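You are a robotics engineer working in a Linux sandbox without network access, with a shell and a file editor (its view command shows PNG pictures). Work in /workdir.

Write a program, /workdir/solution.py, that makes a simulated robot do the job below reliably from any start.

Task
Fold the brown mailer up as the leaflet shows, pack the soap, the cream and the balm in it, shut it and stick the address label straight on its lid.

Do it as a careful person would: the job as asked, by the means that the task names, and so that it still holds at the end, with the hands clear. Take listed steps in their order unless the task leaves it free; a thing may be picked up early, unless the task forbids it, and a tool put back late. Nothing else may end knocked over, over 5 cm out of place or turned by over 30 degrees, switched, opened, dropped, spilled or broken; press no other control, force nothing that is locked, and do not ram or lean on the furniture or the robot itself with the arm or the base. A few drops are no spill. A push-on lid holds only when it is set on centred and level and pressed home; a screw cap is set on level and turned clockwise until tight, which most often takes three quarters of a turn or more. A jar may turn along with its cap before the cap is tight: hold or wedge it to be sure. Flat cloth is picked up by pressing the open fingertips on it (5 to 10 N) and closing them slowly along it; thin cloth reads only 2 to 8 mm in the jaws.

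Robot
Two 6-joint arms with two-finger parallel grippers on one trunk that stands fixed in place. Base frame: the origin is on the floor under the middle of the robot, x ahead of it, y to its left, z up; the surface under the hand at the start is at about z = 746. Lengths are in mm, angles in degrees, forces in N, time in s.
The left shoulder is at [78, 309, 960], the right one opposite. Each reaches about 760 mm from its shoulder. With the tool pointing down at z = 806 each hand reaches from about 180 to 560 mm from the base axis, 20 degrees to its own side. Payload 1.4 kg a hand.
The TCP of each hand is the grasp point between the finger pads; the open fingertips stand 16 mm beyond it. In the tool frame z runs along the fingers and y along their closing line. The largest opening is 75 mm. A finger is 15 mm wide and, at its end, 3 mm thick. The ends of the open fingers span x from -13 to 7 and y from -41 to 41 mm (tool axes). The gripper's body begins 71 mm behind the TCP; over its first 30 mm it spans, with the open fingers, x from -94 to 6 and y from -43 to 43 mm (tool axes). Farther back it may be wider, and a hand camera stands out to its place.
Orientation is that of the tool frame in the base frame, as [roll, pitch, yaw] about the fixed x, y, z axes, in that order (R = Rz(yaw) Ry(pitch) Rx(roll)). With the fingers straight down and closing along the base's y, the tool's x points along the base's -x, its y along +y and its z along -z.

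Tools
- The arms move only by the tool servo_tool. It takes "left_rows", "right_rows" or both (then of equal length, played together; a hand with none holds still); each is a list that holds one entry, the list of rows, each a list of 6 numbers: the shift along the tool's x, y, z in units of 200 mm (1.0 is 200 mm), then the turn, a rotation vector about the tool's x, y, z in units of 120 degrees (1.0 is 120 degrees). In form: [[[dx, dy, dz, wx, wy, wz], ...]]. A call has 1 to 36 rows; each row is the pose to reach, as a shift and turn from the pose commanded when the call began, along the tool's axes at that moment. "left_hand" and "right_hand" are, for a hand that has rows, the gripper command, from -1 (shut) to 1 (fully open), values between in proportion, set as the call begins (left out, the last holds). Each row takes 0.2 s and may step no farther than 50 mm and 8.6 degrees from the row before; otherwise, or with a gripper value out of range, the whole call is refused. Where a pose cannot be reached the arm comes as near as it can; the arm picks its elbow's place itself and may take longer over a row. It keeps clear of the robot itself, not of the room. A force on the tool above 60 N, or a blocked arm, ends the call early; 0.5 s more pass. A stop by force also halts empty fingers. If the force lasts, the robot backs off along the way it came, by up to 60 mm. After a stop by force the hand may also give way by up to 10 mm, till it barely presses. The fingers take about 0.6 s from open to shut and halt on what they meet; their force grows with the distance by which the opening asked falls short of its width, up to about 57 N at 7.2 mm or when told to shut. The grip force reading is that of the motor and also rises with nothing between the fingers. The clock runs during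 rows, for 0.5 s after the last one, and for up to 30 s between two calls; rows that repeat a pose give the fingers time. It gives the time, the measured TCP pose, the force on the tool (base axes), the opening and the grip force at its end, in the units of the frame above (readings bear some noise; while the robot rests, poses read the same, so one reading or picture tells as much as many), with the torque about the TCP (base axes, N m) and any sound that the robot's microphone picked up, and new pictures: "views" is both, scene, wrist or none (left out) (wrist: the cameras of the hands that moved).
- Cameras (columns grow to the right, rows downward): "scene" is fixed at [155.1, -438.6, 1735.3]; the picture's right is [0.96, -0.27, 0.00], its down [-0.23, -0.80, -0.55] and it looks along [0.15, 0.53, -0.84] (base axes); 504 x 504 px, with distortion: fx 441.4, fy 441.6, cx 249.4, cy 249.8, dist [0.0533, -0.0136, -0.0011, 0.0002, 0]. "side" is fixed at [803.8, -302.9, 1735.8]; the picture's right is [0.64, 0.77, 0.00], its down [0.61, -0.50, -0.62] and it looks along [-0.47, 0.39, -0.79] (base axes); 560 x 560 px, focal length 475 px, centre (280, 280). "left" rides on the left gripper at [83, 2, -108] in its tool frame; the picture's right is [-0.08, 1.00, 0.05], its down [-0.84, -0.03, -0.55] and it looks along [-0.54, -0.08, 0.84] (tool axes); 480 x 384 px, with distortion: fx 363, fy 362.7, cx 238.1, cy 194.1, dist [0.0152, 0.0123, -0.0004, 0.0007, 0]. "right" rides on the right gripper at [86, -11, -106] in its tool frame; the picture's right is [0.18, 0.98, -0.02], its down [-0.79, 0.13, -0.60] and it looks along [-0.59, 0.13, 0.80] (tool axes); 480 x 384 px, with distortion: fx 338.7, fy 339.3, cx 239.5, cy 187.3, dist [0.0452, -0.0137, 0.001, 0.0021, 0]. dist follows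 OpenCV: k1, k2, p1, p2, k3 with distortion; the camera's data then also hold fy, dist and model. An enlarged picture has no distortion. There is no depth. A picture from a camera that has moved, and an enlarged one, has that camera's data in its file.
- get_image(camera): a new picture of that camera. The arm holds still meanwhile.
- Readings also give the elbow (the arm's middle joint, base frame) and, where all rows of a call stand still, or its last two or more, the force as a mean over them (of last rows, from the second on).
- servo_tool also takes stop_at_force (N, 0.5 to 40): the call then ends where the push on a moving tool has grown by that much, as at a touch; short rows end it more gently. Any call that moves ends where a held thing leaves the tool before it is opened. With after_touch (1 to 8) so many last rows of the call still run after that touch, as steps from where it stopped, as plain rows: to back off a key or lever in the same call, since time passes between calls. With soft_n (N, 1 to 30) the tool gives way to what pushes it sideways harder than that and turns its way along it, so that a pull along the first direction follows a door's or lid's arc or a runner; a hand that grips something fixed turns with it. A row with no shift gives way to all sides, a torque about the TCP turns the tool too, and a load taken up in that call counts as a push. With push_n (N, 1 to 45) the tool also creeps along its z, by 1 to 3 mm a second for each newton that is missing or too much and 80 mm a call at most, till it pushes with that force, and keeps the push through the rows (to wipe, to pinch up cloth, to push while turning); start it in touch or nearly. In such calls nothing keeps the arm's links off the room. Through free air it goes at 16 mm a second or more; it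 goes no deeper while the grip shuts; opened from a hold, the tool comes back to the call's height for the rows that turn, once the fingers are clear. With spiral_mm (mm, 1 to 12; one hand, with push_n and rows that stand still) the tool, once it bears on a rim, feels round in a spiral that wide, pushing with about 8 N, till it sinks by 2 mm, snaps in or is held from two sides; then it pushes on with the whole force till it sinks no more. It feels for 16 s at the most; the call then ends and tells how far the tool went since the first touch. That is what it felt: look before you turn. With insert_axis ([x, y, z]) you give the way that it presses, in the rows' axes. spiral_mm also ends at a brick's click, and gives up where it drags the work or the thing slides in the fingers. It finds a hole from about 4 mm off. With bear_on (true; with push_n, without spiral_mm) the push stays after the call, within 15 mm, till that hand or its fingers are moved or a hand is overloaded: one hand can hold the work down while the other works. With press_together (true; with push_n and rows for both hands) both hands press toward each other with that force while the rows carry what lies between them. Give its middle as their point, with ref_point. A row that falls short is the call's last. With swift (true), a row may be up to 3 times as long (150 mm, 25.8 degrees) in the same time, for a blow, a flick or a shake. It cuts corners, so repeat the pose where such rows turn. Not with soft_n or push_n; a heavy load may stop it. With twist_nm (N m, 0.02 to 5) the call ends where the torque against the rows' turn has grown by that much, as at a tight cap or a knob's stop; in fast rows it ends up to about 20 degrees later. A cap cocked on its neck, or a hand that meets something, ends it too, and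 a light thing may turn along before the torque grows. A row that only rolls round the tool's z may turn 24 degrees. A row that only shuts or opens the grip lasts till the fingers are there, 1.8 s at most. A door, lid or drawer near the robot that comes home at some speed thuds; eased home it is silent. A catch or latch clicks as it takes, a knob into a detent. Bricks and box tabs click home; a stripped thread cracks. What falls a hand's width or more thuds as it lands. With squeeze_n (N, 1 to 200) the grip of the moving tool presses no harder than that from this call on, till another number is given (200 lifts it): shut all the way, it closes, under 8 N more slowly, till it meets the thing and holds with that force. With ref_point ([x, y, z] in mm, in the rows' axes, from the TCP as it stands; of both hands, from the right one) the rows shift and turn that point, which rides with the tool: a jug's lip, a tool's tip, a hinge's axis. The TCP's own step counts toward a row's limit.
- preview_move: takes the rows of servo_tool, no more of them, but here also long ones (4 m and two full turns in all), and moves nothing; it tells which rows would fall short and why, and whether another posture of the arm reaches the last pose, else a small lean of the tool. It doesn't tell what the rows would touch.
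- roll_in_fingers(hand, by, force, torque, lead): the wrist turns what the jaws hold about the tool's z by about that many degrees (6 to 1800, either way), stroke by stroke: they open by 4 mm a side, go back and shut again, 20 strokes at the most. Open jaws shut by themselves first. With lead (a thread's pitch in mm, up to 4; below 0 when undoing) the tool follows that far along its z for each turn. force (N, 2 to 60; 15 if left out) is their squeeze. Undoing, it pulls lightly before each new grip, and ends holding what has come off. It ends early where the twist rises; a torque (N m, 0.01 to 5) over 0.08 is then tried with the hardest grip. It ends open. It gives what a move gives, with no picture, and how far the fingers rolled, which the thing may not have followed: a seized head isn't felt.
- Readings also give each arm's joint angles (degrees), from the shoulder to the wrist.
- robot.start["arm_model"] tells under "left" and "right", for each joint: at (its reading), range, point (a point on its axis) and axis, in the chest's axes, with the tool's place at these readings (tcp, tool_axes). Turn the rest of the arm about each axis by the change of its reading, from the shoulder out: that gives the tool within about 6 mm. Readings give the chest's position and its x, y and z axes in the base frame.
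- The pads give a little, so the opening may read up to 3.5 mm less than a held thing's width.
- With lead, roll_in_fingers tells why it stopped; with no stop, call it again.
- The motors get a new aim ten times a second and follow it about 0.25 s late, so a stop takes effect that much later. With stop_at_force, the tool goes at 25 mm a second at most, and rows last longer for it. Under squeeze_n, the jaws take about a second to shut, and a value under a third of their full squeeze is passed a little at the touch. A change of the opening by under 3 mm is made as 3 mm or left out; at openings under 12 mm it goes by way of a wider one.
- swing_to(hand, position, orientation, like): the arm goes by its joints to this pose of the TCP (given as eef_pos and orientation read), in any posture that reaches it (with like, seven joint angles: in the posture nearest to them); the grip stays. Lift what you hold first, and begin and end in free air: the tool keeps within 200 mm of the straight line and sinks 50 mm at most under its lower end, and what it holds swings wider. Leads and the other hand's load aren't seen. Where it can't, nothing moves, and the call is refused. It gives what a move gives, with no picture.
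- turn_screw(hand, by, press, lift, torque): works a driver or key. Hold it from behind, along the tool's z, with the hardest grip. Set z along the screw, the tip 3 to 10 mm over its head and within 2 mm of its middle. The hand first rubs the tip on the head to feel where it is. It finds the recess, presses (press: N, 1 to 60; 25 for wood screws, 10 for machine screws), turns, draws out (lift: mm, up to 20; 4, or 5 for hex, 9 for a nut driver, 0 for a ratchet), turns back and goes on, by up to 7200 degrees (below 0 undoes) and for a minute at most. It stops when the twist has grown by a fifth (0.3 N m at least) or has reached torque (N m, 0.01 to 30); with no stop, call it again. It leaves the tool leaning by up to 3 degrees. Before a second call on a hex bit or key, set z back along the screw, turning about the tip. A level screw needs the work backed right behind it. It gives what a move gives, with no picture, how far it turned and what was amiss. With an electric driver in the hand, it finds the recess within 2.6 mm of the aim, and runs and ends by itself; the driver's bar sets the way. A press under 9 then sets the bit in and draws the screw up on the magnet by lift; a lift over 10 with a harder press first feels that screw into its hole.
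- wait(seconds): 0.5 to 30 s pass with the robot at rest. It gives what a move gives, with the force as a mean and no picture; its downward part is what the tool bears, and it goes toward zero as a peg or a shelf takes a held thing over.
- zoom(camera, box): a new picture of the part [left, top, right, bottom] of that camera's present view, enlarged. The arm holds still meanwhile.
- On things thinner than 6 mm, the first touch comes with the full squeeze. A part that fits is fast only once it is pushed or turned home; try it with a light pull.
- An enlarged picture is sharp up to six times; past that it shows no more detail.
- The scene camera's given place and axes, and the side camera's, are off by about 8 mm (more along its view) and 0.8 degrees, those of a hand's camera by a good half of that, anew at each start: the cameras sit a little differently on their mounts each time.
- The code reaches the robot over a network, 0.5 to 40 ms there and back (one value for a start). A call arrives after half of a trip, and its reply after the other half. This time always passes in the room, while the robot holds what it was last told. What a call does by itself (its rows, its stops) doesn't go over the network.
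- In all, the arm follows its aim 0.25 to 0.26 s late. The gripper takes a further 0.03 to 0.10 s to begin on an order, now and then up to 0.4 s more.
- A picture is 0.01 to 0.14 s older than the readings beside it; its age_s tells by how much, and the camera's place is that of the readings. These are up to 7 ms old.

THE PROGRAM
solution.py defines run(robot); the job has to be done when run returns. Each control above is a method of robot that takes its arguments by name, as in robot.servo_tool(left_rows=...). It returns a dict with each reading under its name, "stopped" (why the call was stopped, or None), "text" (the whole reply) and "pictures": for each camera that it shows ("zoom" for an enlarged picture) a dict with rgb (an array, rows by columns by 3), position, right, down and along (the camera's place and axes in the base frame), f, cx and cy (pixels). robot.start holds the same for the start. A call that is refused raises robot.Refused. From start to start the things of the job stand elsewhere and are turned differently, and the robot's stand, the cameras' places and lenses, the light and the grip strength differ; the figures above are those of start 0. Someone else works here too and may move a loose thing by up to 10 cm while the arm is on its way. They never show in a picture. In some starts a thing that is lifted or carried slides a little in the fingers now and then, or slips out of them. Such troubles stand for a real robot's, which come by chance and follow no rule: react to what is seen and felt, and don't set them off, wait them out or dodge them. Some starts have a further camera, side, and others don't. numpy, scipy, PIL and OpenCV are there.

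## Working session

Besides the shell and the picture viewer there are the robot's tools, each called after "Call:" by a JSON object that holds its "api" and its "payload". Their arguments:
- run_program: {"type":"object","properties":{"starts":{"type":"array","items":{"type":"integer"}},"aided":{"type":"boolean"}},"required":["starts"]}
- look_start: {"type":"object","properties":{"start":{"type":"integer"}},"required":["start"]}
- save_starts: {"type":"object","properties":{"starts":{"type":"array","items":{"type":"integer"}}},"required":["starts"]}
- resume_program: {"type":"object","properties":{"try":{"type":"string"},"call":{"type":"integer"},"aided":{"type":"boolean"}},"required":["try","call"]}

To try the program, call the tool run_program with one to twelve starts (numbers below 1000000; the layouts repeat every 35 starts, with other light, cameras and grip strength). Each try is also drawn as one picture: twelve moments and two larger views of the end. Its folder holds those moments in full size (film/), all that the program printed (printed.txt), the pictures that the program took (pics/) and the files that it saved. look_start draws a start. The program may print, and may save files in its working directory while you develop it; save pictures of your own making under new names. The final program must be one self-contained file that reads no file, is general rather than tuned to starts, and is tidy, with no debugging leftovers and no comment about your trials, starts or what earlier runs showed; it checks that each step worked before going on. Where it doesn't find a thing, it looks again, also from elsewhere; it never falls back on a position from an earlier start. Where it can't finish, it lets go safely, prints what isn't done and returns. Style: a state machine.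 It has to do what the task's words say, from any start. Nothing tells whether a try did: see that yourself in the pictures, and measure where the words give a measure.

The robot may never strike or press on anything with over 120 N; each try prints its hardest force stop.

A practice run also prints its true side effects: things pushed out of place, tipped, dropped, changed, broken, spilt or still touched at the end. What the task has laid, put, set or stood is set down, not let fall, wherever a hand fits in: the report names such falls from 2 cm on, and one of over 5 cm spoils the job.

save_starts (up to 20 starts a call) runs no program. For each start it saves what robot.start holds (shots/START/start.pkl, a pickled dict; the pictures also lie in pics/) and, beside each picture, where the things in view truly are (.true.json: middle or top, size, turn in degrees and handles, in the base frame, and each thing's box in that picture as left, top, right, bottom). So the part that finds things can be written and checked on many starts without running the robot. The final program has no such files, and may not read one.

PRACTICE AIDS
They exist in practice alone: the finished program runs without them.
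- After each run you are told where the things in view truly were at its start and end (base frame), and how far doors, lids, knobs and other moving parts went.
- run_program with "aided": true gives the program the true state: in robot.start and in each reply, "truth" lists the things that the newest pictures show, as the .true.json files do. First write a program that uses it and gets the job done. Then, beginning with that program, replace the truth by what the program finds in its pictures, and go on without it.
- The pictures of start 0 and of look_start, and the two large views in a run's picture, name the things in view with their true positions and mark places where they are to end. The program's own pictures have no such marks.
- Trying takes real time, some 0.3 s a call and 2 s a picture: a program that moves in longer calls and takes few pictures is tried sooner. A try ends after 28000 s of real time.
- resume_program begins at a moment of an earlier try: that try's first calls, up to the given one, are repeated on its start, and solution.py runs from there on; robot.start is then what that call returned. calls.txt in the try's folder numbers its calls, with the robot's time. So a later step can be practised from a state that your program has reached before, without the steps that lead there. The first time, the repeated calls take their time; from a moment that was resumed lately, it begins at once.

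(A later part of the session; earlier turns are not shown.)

```bash
cd /workdir && export OMP_NUM_THREADS=1; cat tools/mock.py | head -70; cat src/b_fit.py
```

```text
"""dry run of solution.py with an ideal fake robot (no physics); pictures are those of the start"""
import sys,pickle,os,numpy as np
from scipy.spatial.transform import Rotation
g={'__name__':'sol'}; exec(compile(open('/workdir/solution.py').read(),'solution.py','exec'),g)
def width():
    f=sys._getframe()
    while f:
        n=f.f_code.co_name
        if n in('take_side','roll_flap'): return 8.6
        if n=='take_label': return 0.3
        if n=='pick': return f.f_locals.get('width',30)
        f=f.f_back
    return 2
class R:
    Refused=RuntimeError
    def __init__(s,n):
        s.start=pickle.load(open(f'/workdir/shots/{n}/start.pkl','rb')); s.r={k:v for k,v in s.start.items() if k not in('pictures','arm_model')}; s.r['pictures']={}; s.first=True
    def servo_tool(s,**k):
        job=g['DEV']['job']; n=0
        for h,a in job.arms.items():
            if s.first: s.r[h+'_grip_width']=a.opening
            if h+'_rows' in k:
                rows=np.array(k[h+'_rows'][0]); n=len(rows); assert n<=36
                rows=np.r_[np.zeros((1,6)),rows]; m=3 if k.get('swift') else 1
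                assert np.linalg.norm(np.diff(rows[:,:3],axis=0),axis=1).max()*200<=50*m,'step'
                Q=Rotation.from_rotvec(rows[:,3:]*120,degrees=True); assert np.degrees((Q[:-1].inv()*Q[1:]).magnitude().max())<=8.6*m,'turn'
            T=a.chain.links(a.wanted)[0]; s.r[h+'_eef_pos']=list(T[:3,3]); s.r[h+'_orientation']=list(Rotation.from_matrix(T[:3,:3]).as_euler('xyz',degrees=True))
            s.r[h+'_joint angles']=list(np.insert(a.wanted,2,0))
            if h+'_hand' in k: s.r[h+'_grip_width']=max(width(),37.5*(k[h+'_hand']+1))
        s.first=False; s.r['clock']+=.2*n+.55
        return dict(s.r,**({'sound':'click, click'} if k.get('squeeze_n')==200 else {}))
    def preview_move(s,**k): print('p',end='',flush=True); return dict(text='')
    def wait(s,seconds): return dict(s.r)
    def get_image(s,camera): return dict(stopped=None,pictures={camera:s.start['pictures'][camera]})
    def zoom(s,camera,box): return dict(stopped=None,pictures={'zoom':s.start['pictures'][camera]})
os.makedirs(D:='/tmp/mock/'+(sys.argv+['0'])[1],exist_ok=True); os.chdir(D)
g['MOCK']=True; g['Bench'].calibrate=lambda s,h:None
N=int(sys.argv[1]) if len(sys.argv)>1 else 0
import glob,json
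T={t['name']:t for f in glob.glob(f'/workdir/shots/{N}/pics/*.true.json') for t in json.load(open(f))['things']}
P=lambda n,z,turn=0:g['placed'](*T[n]['centre'][:2],g['wrap'](T[n]['yaw']+turn),z)
def fb(s): s.place=P('brown mailer',0,90); return True
g['Bench'].find_blank=fb
g['fit_carton']=lambda v,t,n,*a:g['Block'](P(n,15),np.array(T[n]['size'])/2)
def fbd(v,cs):
    if 'order board' in T: return g['Block'](P('order board',0),np.r_[np.array(T['order board']['size'][:2])/2,2])
    a,b=(np.array(T[n]['centre'][:2]) for n in('soap','balm')); return g['Block'](g['placed'](*(a+b)/2,np.degrees(np.arctan2(*(a-b)[::-1]))),np.array([136,75,2.]))
g['fit_board']=fbd
g['fit_label']=lambda v,t,z:g['Block'](P('address label',75,90) if z[2,3]==75 else z@g['placed'](0,0,4*(z[2,3]>80)),g['LABEL'])
g['fit_leaflet']=lambda v,t,b:g['Block'](g['placed'](max(b+110,T['brown mailer']['centre'][0]+275,680)+100,0,0),np.array([100,300,220]))
g['Sighting'].__init__=lambda s,v,d:None
g['Estimate'].fit=lambda s:(setattr(s,'sound',True),s)[1]; g['Estimate'].share=g['Estimate'].merit=lambda s:0.9
_li=g['Looker'].lies_inside
def li(s,n):
    if s.arms['left'].tint is None: s.arms['left'].tint=np.zeros(3)
    _li(s,n); return s.state[0]=='stow'
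g['Looker'].lies_inside=li
_sl=g['Looker'].still_lies
def sl(s,n):
    if s.arms['left'].tint is None: s.arms['left'].tint=np.zeros(3)
    _sl(s,n); return True
g['Looker'].still_lies=sl
g['run'](R(N)); print(open('notes.txt').read())
from b_card import *  # DEV


# ---------------------------------------------------------------- measuring the folded mailer

NAMES = list(PANELS)
CHANCE = 0.4


def mark_out():
    """Points along the cut edges and on both sides of each crease: place, outward normal, panel and crease."""
    rows = []
    for i, (name, p) in enumerate(PANELS.items()):
        rows += [(*place, *normal, i, -1) for place, normal in zip(p.places, p.normals)]
        away = np.cross(EZ, p.axis)
        ends = (p.outline @ p.axis[:2])[np.abs((p.outline - p.point[:2]) @ away[:2]) < 0.5]
        for s in np.arange(ends.min() + 3, ends.max() - 2, 6.0) if i else ():
            place = p.point + s * p.axis
            rows += [(*place, *-away, i, i), (*place, *away, NAMES.index(p.parent or "bottom"), i)]
    rows = np.array(rows)
    return np.dstack([np.c_[rows[:, :3], np.ones(len(rows))], np.c_[rows[:, 3:6], np.zeros(len(rows))]]), *rows[:, 6:].T.astype(int)


def panel_map():
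    """The number of the panel at each square millimetre round the flat blank."""
    numbers = np.full((601, 601), -1, np.int32)
    for i, p in enumerate(PANELS.values()):
        cv2.fillPoly(numbers, [np.round((p.outline + 300) * 8).astype(np.int32)], i, shift=3)
    return numbers


MARKS, MARK_PANEL, MARK_CREASE = mark_out()
PANEL_MAP = panel_map()


def panel_poses(folds):
    return np.array(list(folded(dict(zip(NAMES, folds))).values()))


def mark_heights(poses):
    return (poses[..., MARK_PANEL, 2, :] * MARKS[..., 0]).sum(-1)


def unhidden(poses, points, owners, eye):
    """Which points (shape, point, 3) no other panel hides, for each set of panel poses."""
    seen = np.ones(points.shape[:2], bool)
    for i, t in enumerate(np.swapaxes(poses, 0, 1)):
        a, b = ((p - t[:, None, :3, 3]) @ t[:, :3, :3] - MID * EZ for p in (points, eye))
        shape, point = np.nonzero((a[..., 2] * b[..., 2] < 0) & (np.abs(a[..., 2]) > 0.8) & (owners != i) & seen)
        a, b = a[shape, point], b[shape, 0]
        x, y = np.clip(a[:, :2] + (b - a)[:, :2] * a[:, 2:] / (a - b)[:, 2:] + 300.5, 0, 600).astype(int).T
        seen[shape, point] = PANEL_MAP[y, x] != i
    return seen


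class Sighting:
    """A picture of the mailer, with its edges sorted by direction."""

    def __init__(self, view, doubt):
        self.view, self.doubt = view, doubt
        x, y = np.meshgrid(np.arange(-5, 6), np.arange(-5, 6))
        slopes, combs = [], []
        for c, s in (polar(1, 15 * k) for k in range(12)):
            a, b = c * x + s * y, c * y - s * x
            kernel = a * np.exp(-a * a / 2 - b * b / 12)
            slopes.append([cv2.filter2D(view.layers[..., k], -1, kernel / kernel[a > 0].sum()) for k in (0, 1)])
            combs.append(((np.abs(a) < 2.3) & (np.abs(b) < 0.55)).astype(np.uint8))
        light, red = np.swapaxes(slopes, 0, 1)

        def crests(stack, low, high):
            least = np.maximum(0.8 * stack.max(0), low)
            for slope, comb in zip(stack, combs * 2):
                crest = np.minimum((slope - low) / (high - low), 1) * (slope >= np.maximum(cv2.dilate(slope, comb), least))
                crest = 1.15 * cv2.GaussianBlur(cv2.dilate(crest, np.ones((3, 3))), (0, 0), 1.0)
                yield CHANCE / 2 + view.free * (crest - CHANCE / 2)

        self.steps = np.array(list(crests(np.hypot(light, 1.3 * red), 0.025, 0.08)))
        self.rises = np.maximum(list(crests(np.concatenate([light, -light]), 0.04, 0.15)), np.tile(0.75 * self.steps, (2, 1, 1)))

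    def pixels(self, px):
        x, y = (np.clip(px[..., k] + 0.5, 0, self.view.free.shape[1 - k] - 1).astype(int) for k in (0, 1))
        return y, x

    def trace(self, place, shapes, poses):
        """How each mark would show for each set of folds.

        Gives its point, its pixel, the direction across it, half the width of the dark strip
        that a cut edge shows (else 0) and a weight, which is 0 where it is hidden.
        """
        view, eye = self.view, inv(place) @ self.view.pose
        points, normals = np.moveaxis(poses[:, MARK_PANEL, :3] @ MARKS, -1, 0)
        faces, sight = poses[..., :3, 2][:, MARK_PANEL], eye[:3, 3] - points
        side, cut = np.sign((faces * sight).sum(-1)), MARK_CREASE < 0
        bend = (shapes + shapes[:, :1] * (np.arange(len(NAMES)) == 1))[:, MARK_CREASE] * ~cut
        px = view.project(points, eye)
        along = view.project(points + np.cross(faces, normals), eye) - px
        across = unit(along[..., ::-1] * vec(1, -1) + 1e-9)
        half = np.abs(((view.project(points + MID * faces, eye) - px) * across).sum(-1))
        half = np.maximum(half, 1.2) * (cut & ((normals * sight).sum(-1) > 0) & (half > 0.3))
        inset = np.tan(np.radians(np.clip(side * bend, 0, 110) / 2))
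        points = points + MID * ((side * (half == 0))[..., None] * faces - inset[..., None] * normals)
        px = view.project(points, eye)
        weight = np.linalg.norm(along, axis=-1) * np.linalg.norm(sight, axis=-1) / view.f[0]
        weight = np.minimum(weight, 1) * np.where(cut, 1 + (half > 0), np.clip((np.abs(bend) - 15) / 30, 0, 1))
        weight *= (sample(view.free, px) > 0.99) & unhidden(poses, points, MARK_PANEL, eye[:3, 3])
        return points, px, across, half, weight

    def evidence(self, px, across, half):
        """How clearly (0 to 1) the picture shows such edges."""
        k = np.round(np.arctan2(across[..., 1], across[..., 0]) * 12 / np.pi).astype(int)
        step = half[..., None] * across
        a, b = self.rises[(k % 24, *self.pixels(px + step))], self.rises[((k + 12) % 24, *self.pixels(px - step))]
        return np.where(half > 0, 0.4 * np.minimum(a, b) + 0.6 * np.maximum(a, b), self.steps[(k % 12, *self.pixels(px))])

    def rate_places(self, place, folds, moves):
        """Agreement with the picture for each move (x, y, turn) of the whole mailer."""
        traced = self.trace(place, folds[None], panel_poses(folds)[None])
        points, _, across, half, weight = (part[traced[-1] > 0][::2] for part in traced)
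        eye = inv(place) @ self.view.pose
        scores = np.zeros(len(moves))
        for turn in np.unique(moves[:, 2]):
            here = moves[:, 2] == turn
            px = self.view.project(points @ rot(EZ, turn).T + (moves[here] * (1, 1, 0))[:, None], eye)
            scores[here] = 2 * (self.evidence(px, across @ rot(EZ, turn)[:2, :2], half) - CHANCE) @ weight
        return scores

    def rate_shapes(self, place, shapes, poses):
        """Each panel's agreement with the picture for each set of folds. An edge in the picture counts only once."""
        points, px, across, half, weight = self.trace(place, shapes, poses)
        gain = self.evidence(px, across, half) - CHANCE
        moving = np.ptp(points, axis=0).max(-1) > 4
        ways = np.round(np.arctan2(across[..., 1], across[..., 0]) * 12 / np.pi).astype(int) % 12
        still = ~moving & (weight > 0).all(0)
        taken = np.zeros(self.steps.shape, np.uint8)
        ends = px[0, :, None] + 3 * across[0, :, None, ::-1] * np.array([(1, -1), (-1, 1)])
        for k, layer in enumerate(taken):
            cv2.polylines(layer, list(np.round(ends[still & ((ways[0] - k + 1) % 12 < 3)]).astype(np.int32)), False, 1, 3)
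        gain[moving & (gain > 0) & (taken[(ways, *self.pixels(px))] > 0)] *= 0.2
        return (gain * weight) @ np.eye(len(NAMES))[MARK_PANEL]


class Estimate:
    """The mailer's place and folds as several pictures show them. doubts: how far off (degrees) each fold may be."""

    def __init__(self, place, angles, doubts, sightings):
        self.base, self.sightings = place, sightings
        self.expected, self.doubts = (np.array([d[n] for n in NAMES], float) for d in (angles, doubts))
        self.x = np.r_[np.zeros(3), self.expected, np.zeros(6 * len(sightings))]
        self.margins, self.sound = dict.fromkeys(NAMES, np.inf), False

    def split(self, x):
        """The folds, and the mailer's place as each camera has it."""
        place = self.base @ placed(*x[:3])
        return x[3:3 + len(NAMES)], [nudge(place, d) for d in x[3 + len(NAMES):].reshape(-1, 6)]

    @property
    def place(self):
        return self.base @ placed(*self.x[:3])

    @property
    def angles(self):
        """The folds, with no panel below the table and a flat blank quite flat."""
        folds = self.split(self.x)[0].copy()
        if np.abs(mark_heights(panel_poses(folds)) - MID).max() < 5:
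            folds[:] = 0
        for i in np.repeat(np.arange(len(NAMES)), 6):
            folds[i] += mark_heights(panel_poses(folds))[MARK_PANEL == i].min() < MID - 0.6
        return dict(zip(NAMES, map(float, folds)))

    def seek_place(self, reach, step, turn, turn_step):
        shifts, turns = np.arange(-reach, reach + 0.1, step), np.arange(-turn, turn + 0.1, turn_step)
        moves = np.stack(np.meshgrid(shifts, shifts, turns), -1)
        scores = [s.rate_places(self.place, self.split(self.x)[0], moves.reshape(-1, 3)).reshape(moves.shape[:3])
                  for s in self.sightings]
        total = sum(s + ndimage.maximum_filter(s, 3) for s in scores) / 2 - 30 * ((moves / (reach, reach, turn)) ** 2).sum(-1)
        self.base = self.place @ placed(*moves.reshape(-1, 3)[total.argmax()])
        self.x[:3] = 0
        return self

    def seek_fold(self, i):
        folds, places = self.split(self.x)
        tries = self.expected[i] + np.arange(-160, 161, 2.0)
        tries = tries[(np.abs(tries - self.expected[i]) <= 3 * self.doubts[i]) & (tries > -60) & (tries < (125 if i else 45))]
        shapes = np.tile(folds, (len(tries), 1))
        shapes[:, i] = tries
        poses = np.array([panel_poses(s) for s in shapes])
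        lowest = mark_heights(poses)[:, MARK_PANEL == i].min(1)
        tries, shapes, poses = (part[lowest >= min(-5, lowest.max())] for part in (tries, shapes, poses))
        score = sum(s.rate_shapes(p, shapes, poses) for s, p in zip(self.sightings, places))
        score = score[:, i] + np.maximum(np.delete(score, i, 1), -3).sum(1)
        score -= 3 * np.log1p(((tries - self.expected[i]) / min(self.doubts[i], 10)) ** 2)
        best = self.x[3 + i] = tries[score.argmax()]
        self.margins[NAMES[i]] = score.max() - score[np.abs(tries - best) > 9].max(initial=score.min())
        self.curves = {**getattr(self, "curves", {}), NAMES[i]: (tries, score)}  # TRACE

    def polish(self, spreads):
        offsets = np.arange(-8, 8.1, 0.5)

        def measure(x, spread):
            folds, places = self.split(x)
            poses = panel_poses(folds)
            matches, weights = [], []
            for sighting, place in zip(self.sightings, places):
                traced = sighting.trace(place, folds[None], poses[None])
                points, px, across, half, weight = (part[traced[-1] > 0] for part in traced)
                owners = MARK_PANEL[traced[-1][0] > 0]
                shown = sighting.evidence(px[:, None] + offsets[:, None] * across[:, None], across[:, None], half[:, None])
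                offset, height = peaks(offsets, ndimage.gaussian_filter1d(shown, 1.5, axis=1), spread)
                local = ((points - poses[owners, :3, 3])[:, None] @ poses[owners, :3, :3])[:, 0]
                matches.append((sighting.view, owners, local, across, px + offset[:, None] * across))
                weights.append(0.3 * weight * height ** 2 * (np.abs(offset) < 2 * spread))

            def residual(y):
                folds, places = self.split(y)
                t = panel_poses(folds)
                return np.concatenate([
                    ((view.project((t[owners, :3, :3] @ local[..., None])[..., 0] + t[owners, :3, 3], inv(place) @ view.pose)
                      - found) * across).sum(1) for (view, owners, local, across, found), place in zip(matches, places)])

            return residual, np.concatenate(weights)

        sigma = np.r_[30, 30, 10, self.doubts + 0.01, np.ravel([s.doubt * vec(1, 1, 1, 0.4, 0.4, 0.3) for s in self.sightings])]
        mean = np.r_[self.x[:3], self.expected, np.zeros(6 * len(self.sightings))]
        self.x = refine(self.x, sigma, measure, spreads, mean)[0]

    def agreement(self):
        """Per picture and panel, the weight of the edges that show where they should, and that of all that should."""
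        folds, places = self.split(self.x)
        sums = []
        for sighting, place in zip(self.sightings, places):
            _, px, across, half, weight = sighting.trace(place, folds[None], panel_poses(folds)[None])
            sums.append([np.bincount(MARK_PANEL, w[0]) for w in (weight * sighting.evidence(px, across, half), weight)])
        return np.swapaxes(sums, 0, 1)

    def share(self):
        shown, due = self.agreement()
        return shown.sum() / (due.sum() + 30)

    def merit(self):
        shown, due = self.agreement()
        return (shown - CHANCE * due).sum()

    def vague(self):
        """The folds that were sought far and wide, and that the pictures do not settle."""
        return (np.array(list(self.margins.values())) < 10) & (self.doubts > 10)

    def fit(self):
        """Fit the place, then each fold. Where a panel does not show as it should, its folds are sought afresh."""
        self.seek_place(16, 2, 6, 1)
        self.polish((3, 2))
        unsure = self.doubts > 2
        for attempt in range(3 * (self.share() > 0.33)):
            for i in np.flatnonzero(unsure):
                self.seek_fold(i)
            self.polish((3, 2, 1.5))
            shown, due = self.agreement().sum(1)
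            amiss = shown < 0.55 * due - 2
            for i in range(len(NAMES) - 1, 1, -1):
                amiss[NAMES.index(PANELS[NAMES[i]].parent)] |= amiss[i]
            amiss &= self.doubts > 2
            self.doubts[amiss], self.sound = 40, not amiss.any()
            unsure = amiss | self.vague()
            if self.sound and (attempt or not unsure.any()):
                break
        return self
```

```bash
cd /workdir && export OMP_NUM_THREADS=1; python3 tools/build.py exp/job.py; cat > /tmp/mem.py <<'EOF'
import sys,resource,runpy,io,contextlib
sys.argv=['mock.py',sys.argv[1]]
peak=[0]; log=[]
def prof(frame,event,arg):
    if event=='return' and frame.f_code.co_filename=='solution.py':
        m=resource.getrusage(0).ru_maxrss//1024
        if m>peak[0]+8: peak[0]=m; log.append((m,frame.f_code.co_name,frame.f_back.f_code.co_name,frame.f_back.f_back.f_code.co_name))
sys.setprofile(prof)
with contextlib.redirect_stdout(io.StringIO()): runpy.run_path('/workdir/tools/mock.py',run_name='__main__')
sys.setprofile(None); print(log)
EOF
time timeout 500 python3 /tmp/mem.py 33
```

```text
[(100, 'Chain', '<module>', '<module>'), (110, '__init__', '__init__', '__init__'), (119, 'other', 'room', 'lookout'), (130, 'sphere_gap', 'room', 'lookout'), (140, 'box_distance', 'plate_gap', 'strain'), (190, 'sphere_gap', 'strain', 'plan'), (205, 'sphere_gap', 'strain', 'plan'), (214, 'sphere_gap', 'strain', 'plan')]
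real	0m37.319s
user	0m36.031s
sys	0m1.104s
```

```bash
cd /workdir && export OMP_NUM_THREADS=1; cat src/g_sight.py | sed -n 130,320p; free -m; cat /sys/fs/cgroup/memory.max /sys/fs/cgroup/memory.events 2>/dev/null; cat /sys/fs/cgroup/memory.peak
```

```text
        lengths = {yaw: 8 * len(np.unique(foot[:, 1] // 8)) for yaw, foot in feet.items()}
        yaw = max(lengths, key=lengths.get)
        if lengths[yaw] > 140:
            return Block(placed(0, 0, yaw) @ frame(p=feet[yaw].mean(0) + 98 * EX), vec(100, 300, 220))
    return None


class Looker(Mover):
    """Finds things with the hands' cameras, from one viewpoint after another."""

    def views(self, hand, spots):
        """Pictures of each (points, way toward the camera, distance) that the hand can look at."""
        for points, way, distance in spots:
            try:
                view = self.peer(hand, self.lookout(hand, points, vec(*way), distance))
            except Failure as trouble:
                note("no view:", trouble)  # TRACE
                continue
            yield view

    def beside(self, side):
        """Spots that cover the table on one side of the mailer."""
        x, y = self.place[:2, 3]
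        return [(CORNERS * (110, 110, 0) + ((x + 420) / 2 + dx, 0.6 * y + SIGN[side] * dy, 20), (-0.15 - dx / 400, 0, 1), 440)
                for dx, dy in ((0, 390), (90, 330), (-80, 470), (80, 500), (-80, 300), (0, 560), (150, 420), (0, 220))]

    def around(self, block, distance):
        """Spots for a close look at a thing, and for wider ones in case it has been moved."""
        return [(corners(block) + (dx, dy, 0), (-0.15, -dy / 300, 1), k * distance)
                for dx, dy, k in ((0, 0, 1), (0, 0, 1.6), (50, 60, 1.6), (-50, -60, 1.6))]

    def spot_cartons(self, view):
        """Note the cartons that show whole in this view, and give their names."""
        tint, board, found = self.arms["left"].tint, self.obstacles.get("board"), set()
        for name in set(CARTONS) - set(self.packed):
            carton = fit_carton(view, tint, name)
            if carton and board and box_distance(carton.place[:3, 3] * (1, 1, 0), *board) > 10:
                carton = fit_carton(view, tint, name, 0)
            if carton:
                self.goods[name] = self.obstacles[name] = carton
                found.add(name)
                check(self, name, carton)  # TRACE
        return found

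    def find_cartons(self, names, spots):
        """Look at the spots in turn, and straight at any carton of which only a part shows."""
        missing = set(names)
        for view in self.views("left", spots):
            missing -= self.spot_cartons(view)
            for name in sorted(missing):
                for hull in patches(coloured(view, self.arms["left"].tint, name), 9)[:name in missing]:
                    glimpse = Block(frame(p=view.on_plane(hull, view.pose, CARTON_HEIGHT).mean(0)), vec(70, 70, 0))
                    for closer in self.views("left", self.around(glimpse, 340)[:1]):
                        missing -= self.spot_cartons(closer)
            if not missing:
                return
        raise Failure(f"the {' and the '.join(sorted(missing))} cannot be found")

    def still_lies(self, name):
        """Whether the left hand, close above the carton, sees it where it was found."""
        view = self.rig.picture("left")
        expected = filled(view, view.project(corners(self.goods[name]), view.pose))
        near = coloured(view, self.arms["left"].tint, name) & cv2.dilate(expected, np.ones((61, 61)))
        seen = filled(view, np.argwhere(near)[:, ::-1]) if near.any() else near
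        note("still lies", name, (seen & expected).sum() / (seen | expected).sum())  # TRACE
        return (seen & expected).sum() > 0.55 * (seen | expected).sum()

    def lies_inside(self, name):
        """Whether a look into the open box shows this carton. Card in the shade looks reddish, too."""
        tint = self.arms["left"].tint + (0, 0.07 * (name == "balm"), 0)
        inside = Block(self.place @ frame(p=(0, 0, HEIGHT / 2)), vec(DEPTH, WIDTH, HEIGHT / 2))
        spots = [(corners(inside), self.place[:3, :3] @ way, 330) for way in ((-0.25, 0.1, 1), (0, 0.4, 1))]
        for view in self.views("left", spots):
            px = np.argwhere(coloured(view, tint, name))[:, ::-1].astype(float)
            points = view.on_plane(px, view.pose, HEIGHT / 2) if len(px) else np.zeros((0, 3))
            distances = np.linalg.norm(points - view.pose[:3, 3], axis=1)[box_distance(points, *inside) < 5]
            note("inside", name, ((distances / view.f[0]) ** 2).sum() / CARTONS[name].prod())  # TRACE
            if ((distances / view.f[0]) ** 2).sum() > 0.2 * CARTONS[name].prod():
                return True
        return False

    def find_board(self):
        cartons = list(self.goods.values())
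        whole = Block(frame(p=np.mean([c.place[:3, 3] for c in cartons], 0)), vec(120, 120, 0))
        view = next(self.views("left", self.around(whole, 440)), None) or self.rig.picture("left")
        self.obstacles["board"] = fit_board(view, cartons)
        check(self, "order board", self.obstacles["board"])  # TRACE

    def find_label(self, spots):
        for view in self.views("right", spots):
            label = fit_label(view, self.arms["right"].tint, frame(p=FEEDER_HEIGHT * EZ))
            if label:
                self.label = self.obstacles["label"] = label
                self.obstacles["feeder"] = Block(label.place @ frame(p=(28, 0, -40)), vec(58, 60, 37))
                self.obstacles["right"] = Block(placed(400, label.place[1, 3] - 430, 0), vec(400, 300, 85))
                check(self, "address label", label)  # TRACE
                return
        raise Failure("the label cannot be found")

    def find_leaflet(self, hand):
        rear = apply(self.place, cut_edges({})[0])[:, 0].max()
        middle = vec(max(rear, 620), self.place[1, 3] / 2, 0)
        spots = [(middle + CORNERS * (50, 170, 0) + (dx, dy, 0), (-1, 0.3 * SIGN[hand], 1.3), 480)
                 for dx, dy in ((80, 0), (140, 0), (80, -120), (80, 120))]
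        for view in self.views(hand, spots):
            leaflet = fit_leaflet(view, self.arms[hand].tint, rear - 90)
            if leaflet:
                self.obstacles["leaflet"] = leaflet
                note("leaflet", apply(leaflet.place, (-100, 0, 0)), heading_of(leaflet.place), "rear", rear)  # TRACE
                return
        raise Failure("the leaflet cannot be found")

    def sighting(self, view, hands, doubt):
        """The view's edges, apart from where these arms are in the picture."""
        for arm in (self.arms[hand] for hand in hands):
            centres, radii, _ = body_spheres(arm, arm.pose, arm.opening)
            radii = radii + 3 + 20 * (radii > 35)
            for px, radius, depth in zip(view.project(centres, view.pose), radii, apply(inv(view.pose), centres)[:, 2]):
                if depth > radius:
                    cv2.circle(view.free, (int(px[0]), int(px[1])), int(radius * view.f[0] / depth), 0, -1)
        return Sighting(view, doubt)

    def overviews(self, points):
        return [self.sighting(self.rig.close_up(camera, points), HANDS, 1.0) for camera in self.trusted]

    def doubts(self):
        """How far (degrees) each fold may be from what is expected."""
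        doubts = {n: 40 if self.shaken or abs(a - self.seen_angles[n]) > 8 else 3.5 for n, a in self.angles.items()}
        for side in self.walls:
            doubts.update({n: 1.5 for n in PANELS if n.startswith(side) and "wing" not in n}, front=1, back=1)
        if self.angles["lid"] > 70:
            doubts.update({"left wing": 1, "right wing": 1})
        doubts["bottom"] *= self.angles["bottom"] > 1 or self.seen_angles["bottom"] > 1
        return doubts

    def check_blank(self):
        """The blank must have lain still while it served as the cameras' measure."""
        seen = Estimate(self.place, self.angles, dict.fromkeys(PANELS, 0), self.overviews(apply(self.place, 1.1 * cut_edges({})[0])))
        if seen.fit().share() < 0.55 or steps_between(self.place, seen.place, 3, 1.5) > 1:
            raise Failure("the blank has been moved")

    def seek_mailer(self):
        """Search widely for a mailer that is not where it was thought to be."""
        for hand in HANDS:
            if hand not in self.holds:
                self.park(hand)
        count = steps_between(self.seen_place, self.place, 70, 25)
        guesses = [blend(self.seen_place, self.place, (i + 0.5) / count) for i in range(count)]
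        sightings = self.overviews(guesses[count // 2][:3, 3] + 420 * CORNERS * (1, 1, 0))
        self.place = max((Estimate(guess, self.angles, self.doubts(), sightings).seek_place(132, 4, 36, 3)
                          for guess in guesses), key=Estimate.merit).place
        note("sought", self.place[:2, 3], heading_of(self.place))  # TRACE

    def glance(self, hand, changes):
        """Measure these folds while the hands stay where they are."""
        angles = self.shape(changes)
        doubts = {n: 15 if n in changes else float(n != "bottom") for n in PANELS}
        sightings = [self.sighting(self.rig.picture(hand), [other(hand)], 2.0)]
        begin_look(self); DEV["first"] -= 1  # TRACE
        seen = Estimate(self.place, angles, doubts, sightings + self.overviews(apply(self.place, 1.15 * cut_edges(angles)[0]))).fit()
        end_look(self, hand, tuple(changes), seen); note("glance", seen.vague().any(), tr("lid", "tuck flap"))  # TRACE
        return seen if seen.share() > 0.5 else None

    def look(self, hand, *panels):
        """Measure the mailer's place and folds. This hand looks from more sides until it is sure of these panels."""
        sightings, best = [], None
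        begin_look(self)  # TRACE
        for x, y in ((-0.5, 0.7), (-0.9, 0.1), (0.2, 0.7), (-0.2, -0.2)):
            rims = [apply(self.panel(n), np.pad(PANELS[n].outline, ((0, 0), (0, 1)))) for n in ("bottom", "front", *panels)]
            spot = np.vstack(rims), self.place[:3, :3] @ (x, SIGN[hand] * y, 1), 330
            sightings += [self.sighting(view, [other(hand)], 2.0) for view in self.views(hand, [spot])]
            overviews = self.overviews(apply(self.place, 1.15 * np.vstack([cut_edges(a)[0] for a in (self.angles, self.seen_angles)])))
            fits = []
            for angles in (self.angles, self.seen_angles):
                fits.append(Estimate(self.place, angles, self.doubts(), sightings + overviews).fit())
                if fits[0].sound or max(abs(self.angles[n] - self.seen_angles[n]) for n in PANELS) < 12:
                    break
            best = max(fits, key=Estimate.merit)
            if best.share() < 0.55:
                note("lost", best.share())  # TRACE
                sightings, best = [], None
                self.seek_mailer()
            elif sightings and not best.vague()[np.isin(NAMES, panels)].any():
                break
        end_look(self, hand, panels, best)  # TRACE
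        if best is None:
            raise Failure("the mailer cannot be made out")
        if self.grasp is not None:
            self.grasp = inv(best.place) @ self.place @ self.grasp
        self.place = self.seen_place = best.place
        self.angles, self.seen_angles, self.shaken = best.angles, best.angles, False
               total        used        free      shared  buff/cache   available
Mem:            3984         378        3534          13         309        3606
Swap:              0           0           0cat: /sys/fs/cgroup/memory.peak: No such file or directory
```

```bash
cd /workdir && export OMP_NUM_THREADS=1; python3 - <<'EOF'
import sys; sys.path.insert(0,'tools')
from ed import *
sub('b_fit','yield CHANCE / 2 + view.free * (crest - CHANCE / 2)','yield cv2.convertScaleAbs(CHANCE / 2 + view.free * (crest - CHANCE / 2), alpha=200)')
sub('b_fit','self.steps[(k % 12, *self.pixels(px))])','self.steps[(k % 12, *self.pixels(px))]) / 200')
sub('d_plan','''    d2 = (a * a).sum(-1)[..., :, None] + (b * b).sum(-1)[..., None, :] - 2 * a @ np.swapaxes(b, -1, -2)
    return (np.sqrt(np.maximum(d2, 0)) - (ra[:, None] + rb).astype(np.float32)).min((-1, -2))
''','''    d = a @ np.swapaxes(-2 * b, -1, -2)
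    d += (a * a).sum(-1)[..., :, None]
    d += (b * b).sum(-1)[..., None, :]
    np.sqrt(np.maximum(d, 0, out=d), out=d)
    d -= (ra[:, None] + rb).astype(np.float32)
    return d.min((-1, -2))
''')
sub('k_lid','extra, nudge = np','extra, offset = np')
sub('k_lid','axes @ nudge)','axes @ offset)')
sub('k_lid','nudge {nudge[0]','nudge {offset[0]')
sub('k_lid','nudge[0] +=','offset[0] +=')
EOF
python3 -c "import numpy; print(numpy.__version__)"; head -30 tools/vis.py; /usr/bin/time -v python3 tools/vis.py 089_start198 3 6 9 12 2>&1 | egrep -v "^\s+[A-Z]" | cut -c1-220; /usr/bin/time -f %M python3 tools/vis.py 089_start198 3 2>&1 | tail -1
```

```text
2.3.5
"""offline check of the vision look: vis.py RUN [indices] [-d]"""
import sys; sys.path.insert(0,'/workdir/tools')
from looks import *
short=lambda n:n.replace('left ','L').replace('right ','R').replace(' ear','E')
def mask_arms(job,view,cam):
    for h,arm in job.arms.items():
        if h==cam: continue
        c,r,_=body_spheres(arm,arm.pose,arm.opening)
        z=apply(inv(view.pose),c)[:,2]
        for p,rr,d in zip(view.project(c,view.pose),r,z):
            if d>rr+10: cv2.circle(view.free,(int(p[0]),int(p[1])),int((rr+3+20*(rr>35))*view.f[0]/d),0,-1)
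def sightings(k,cams=None):
    out={}
    for c,v in views_of(k).items():
        if c in HANDS and c!=k['hand'] or cams and c not in HANDS and c not in cams: continue
        mask_arms(k['job'],v,c); out[c]=Sighting(v,2.0 if c in HANDS else 1.0)
    return out
def overlay(est,name='/workdir/view/a.png',size=520,plain=False):
    folds,places=est.split(est.x); ims=[]
    for s,p in zip(est.sightings,places):
        pts,px,ac,half,w=(a[0] for a in s.trace(p,folds[None],panel_poses(folds)[None])); e=s.evidence(px,ac,half)
        H,W=s.view.free.shape; lo=np.clip(px.min(0)-8,0,(W-40,H-40)).astype(int); hi=np.clip(px.max(0)+8,lo+30,(W,H)).astype(int)
        im=(s.view.rgb*(0.6+0.4*s.view.free[...,None])).astype(np.uint8)[lo[1]:hi[1],lo[0]:hi[0]]; k=size/max(im.shape[:2]); im=cv2.resize(im,None,fx=k,fy=k,interpolation=cv2.INTER_CUBIC)
        for q,ee,ww,hh in zip(px,e,w,half):
            if ww>0.05 and not plain: cv2.circle(im,tuple(int(v) for v in ((q-lo+0.5)*k-0.5)*4),4,((0,255,0) if hh else (0,160,255)) if ee>0.45 else (255,0,0),-1,cv2.LINE_AA,2)
        ims.append(im)
    if name: sheet(ims,len(ims),name)
    return ims
def doubts_of(k):
    if 'doubts' in k: return dict(k['doubts'])
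bash: line 1100: /usr/bin/time: No such file or directory
bash: line 1100: /usr/bin/time: No such file or directory
```

```bash
cd /workdir && export OMP_NUM_THREADS=1; time tools/mm 0 1 2 3 4 5 6 7 8 20 21 22 25 28 33 34
```

```text
0 [ 15. 400. 70.] -> rub 
1 [ 2.2 400. -15. ] -> rub 
2 [ 0. 395. -60.] -> rub 
 wing right : q[ 21 33 101 12 34 -50] margin 32 plate 226 table 91 mate 116 lid 1 boxes [37, 92, 142, 30, 21, 485]
3 [ 26.4 380. 95. ] -> rub 
 wing right : q[ 17 31 102 19 32 -57] margin 30 plate 227 table 91 mate 113 lid 1 boxes [37, 187, 210, 100, 77, 384]
4 [ 4.2 425. 0. ] -> rub 
5 [ 3. 425. -15.] -> rub 
6 [ 2.4 420. -15. ] -> rub 
7 [ 2.4 385. -15. ] -> rub 
8 [ 0.7 390. -80. ] -> rub 
20 [ 13.2 385. 55. ] -> rub 
21 [ 0.9 385. -50. ] -> rub 
 wing right : q[ 17 31 102 18 32 -57] margin 30 plate 227 table 91 mate 113 lid 1 boxes [37, 111, 135, 21, 19, 522]
22 [ 18.7 385. 80. ] -> rub 
 wing right : q[ 17 31 102 19 32 -57] margin 30 plate 227 table 91 mate 113 lid 1 boxes [37, 123, 135, 24, 19, 430]
25 [ 17.7 385. 80. ] -> rub 
 wing right : q[ 20 32 101 13 34 -51] margin 32 plate 227 table 91 mate 116 lid 1 boxes [37, 116, 231, 35, 24, 418]
28 [ 29.8 435. 95. ] -> rub 
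 wing right : q[ 17 31 102 19 32 -57] margin 30 plate 227 table 91 mate 113 lid 1 boxes [37, 162, 218, 83, 65, 442]
33 [ 6.8 430. 15. ] -> rub 
 wing right : q[ 18 32 102 17 32 -56] margin 30 plate 227 table 91 mate 114 lid 1 boxes [37, 119, 160, 30, 19, 404]
34 [ 20. 405. 90.] -> rub 
real	4m2.299s
user	7m53.238s
sys	0m3.101s
```

```bash
cd /workdir && export OMP_NUM_THREADS=1; cat > /tmp/t2.py <<'EOF'
import sys,resource,runpy
sys.argv=['vis.py','089_start198','3','6','9','12','20']
runpy.run_path('/workdir/tools/vis.py',run_name='__main__'); print(resource.getrusage(0).ru_maxrss//1024)
EOF
python3 /tmp/t2.py | cut -c1-240; tools/sm 089; grep -n "prop" -A12 runs/089_start206/notes.txt | cut -c1-230 | head -40
```

```text
3 tip [0.6 0.9 0.1] 94:396 94:258 95:436 | Linner 0/4 Ltop 18/13 |  | 256 87 2.2s
6 front [ 0.2 -0.4  0.3] 93:496 91:323 90:470 |  |  | 204 73 69 2.1s
9 flap left [-0.   0.   0.7] 93:455 96:148 95:542 | RbackE -20/-24 Linner 0/4 |  | 243 70 65 1.4s
12 swap [ 0.1 -0.5 -0. ] 91:482 94:215 85:267 | Linner 89/101 Ltop 89/79 |  | inf 47 31 1.1s
20 face [ 0.7 -0.5  0.7] 87:465 89:327 83:377 | Rtop 90/78 Rinner 90/101 Linner 90/100 |  | 160 75 1.0s
689
196 | align x3 | lid x3 | 503 peel: !the label is out of the right hand's reach <> | 515 peel: !the label is out of the right hand's reach <> | 527 peel: !the label is out of the right hand's reach <> | 539 peel: !the label is out of the right hand's reach <> | 551 peel: !the label is out of the right hand's reach <> | 563 peel: !the label is out of the right hand's reach <> | END peel
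197 | front x2 | 289 roll left: !the tabs of the left wall did not click home <> | roll left x4 | lid x3 | 654 lost 0.15 | lid x3 | 739 lost 0.16 | END lid
198 | align x2 | lid x3 | label off [ 2.9 -0.4 1.5 0. 0. 0.  | END rub
56:[109 169s] == CHECKPOINT prop TRUE 
57-[109 169s] plan left ['87/66/180', '87/66/180', '81/77/180', '70/77/180', '70/77/180', '62/66/180', '62/66/180'] [0.  0.  0.3 0.5 0.4 0.4 0.3]
58-[110 177s] hold right -131/44/-72 0.00
59-[115 187s] !! {'stopped': 'stopped in row 3 (right hand): the force on the tool passed its limit at 60 N (the readings are from after the stop); the commanded pose is now the measured one'}
60:[116 188s] FAILURE a move of the right hand ended early ['state_prop', 'raise_back', 'hold', 'press', 'play']
61-[119 190s] search left 3 [-16.6  12. ] [10  0]
62:[126 205s] == CHECKPOINT prop TRUE Router=0 box[384, -32, 758] yaw6 tilt12
63-[130 209s] look [11.  -2.9 -6.6] 72%/3 UNSOUND bottom 2(99) front 38(62) back -5(99) Linner -9(2) WRONG Linner -9/4 WRONG front 38/16 WRONG bottom 2/12 OFF [-3.2 -0.7 -0.6] 10s
64-[130 209s] hold right -85/33/-162 0.13
65-[137 227s] look [-0.3  0.2  0.2] 89%/3  bottom 21(99) front -0(57) back 12(99)   3s
66-[137 227s] plan left ['87/66/-162', '87/66/-162', '81/77/-162', '81/77/-162', '81/77/-162', '74/66/-162', '74/66/-162'] [0.  0.  0.4 0.7 0.6 0.4 0.4]
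67-[138 237s] hold right -131/44/-72 0.00
68-[144 250s] raised l at [45.  77.  94.1] err [-6.1 -1.  -1. ] F [ 8.   0.4 -4. ] w 0.00 TRUE Lfront ear=0 Llid wing=7 Louter=0 back=97 box[378, -34, 746] yaw6 tilt0 front=28 lid=5
69-[148 260s] let go l at [124.1  74.3  63.9] err [-5.3 -3.7  3.5] F [-2.9 -1.1  0.6] w 0.00 TRUE back=49 box[373, -39, 746] yaw6 tilt0 lid=1
70-[152 263s] look [-9.1 -6.4  0.4] 87%/3  bottom 0(99) front 28(99) back 49(99)   2s
71-[152 263s] == CHECKPOINT back TRUE 
72-[152 263s] folding place [  2.5 395.  -10. ]
73-[152 263s] hold right -20/30/160 0.57
74-[155 272s] plan left ['81/77/-162', '74/66/-162', '69/55/-162', '65/44/-162', '64/33/-162', '60/22/-162', '60/11/-162'] [0.3 0.5 0.3 0.3 0.2 0.2 0.2]Traceback (most recent call last):
  File "/workdir/tools/sm", line 8, in <module>
    for l in open(d+'/notes.txt'):
             ~~~~^^^^^^^^^^^^^^^^
FileNotFoundError: [Errno 2] No such file or directory: '/workdir/runs/089_start199/notes.txt'
```

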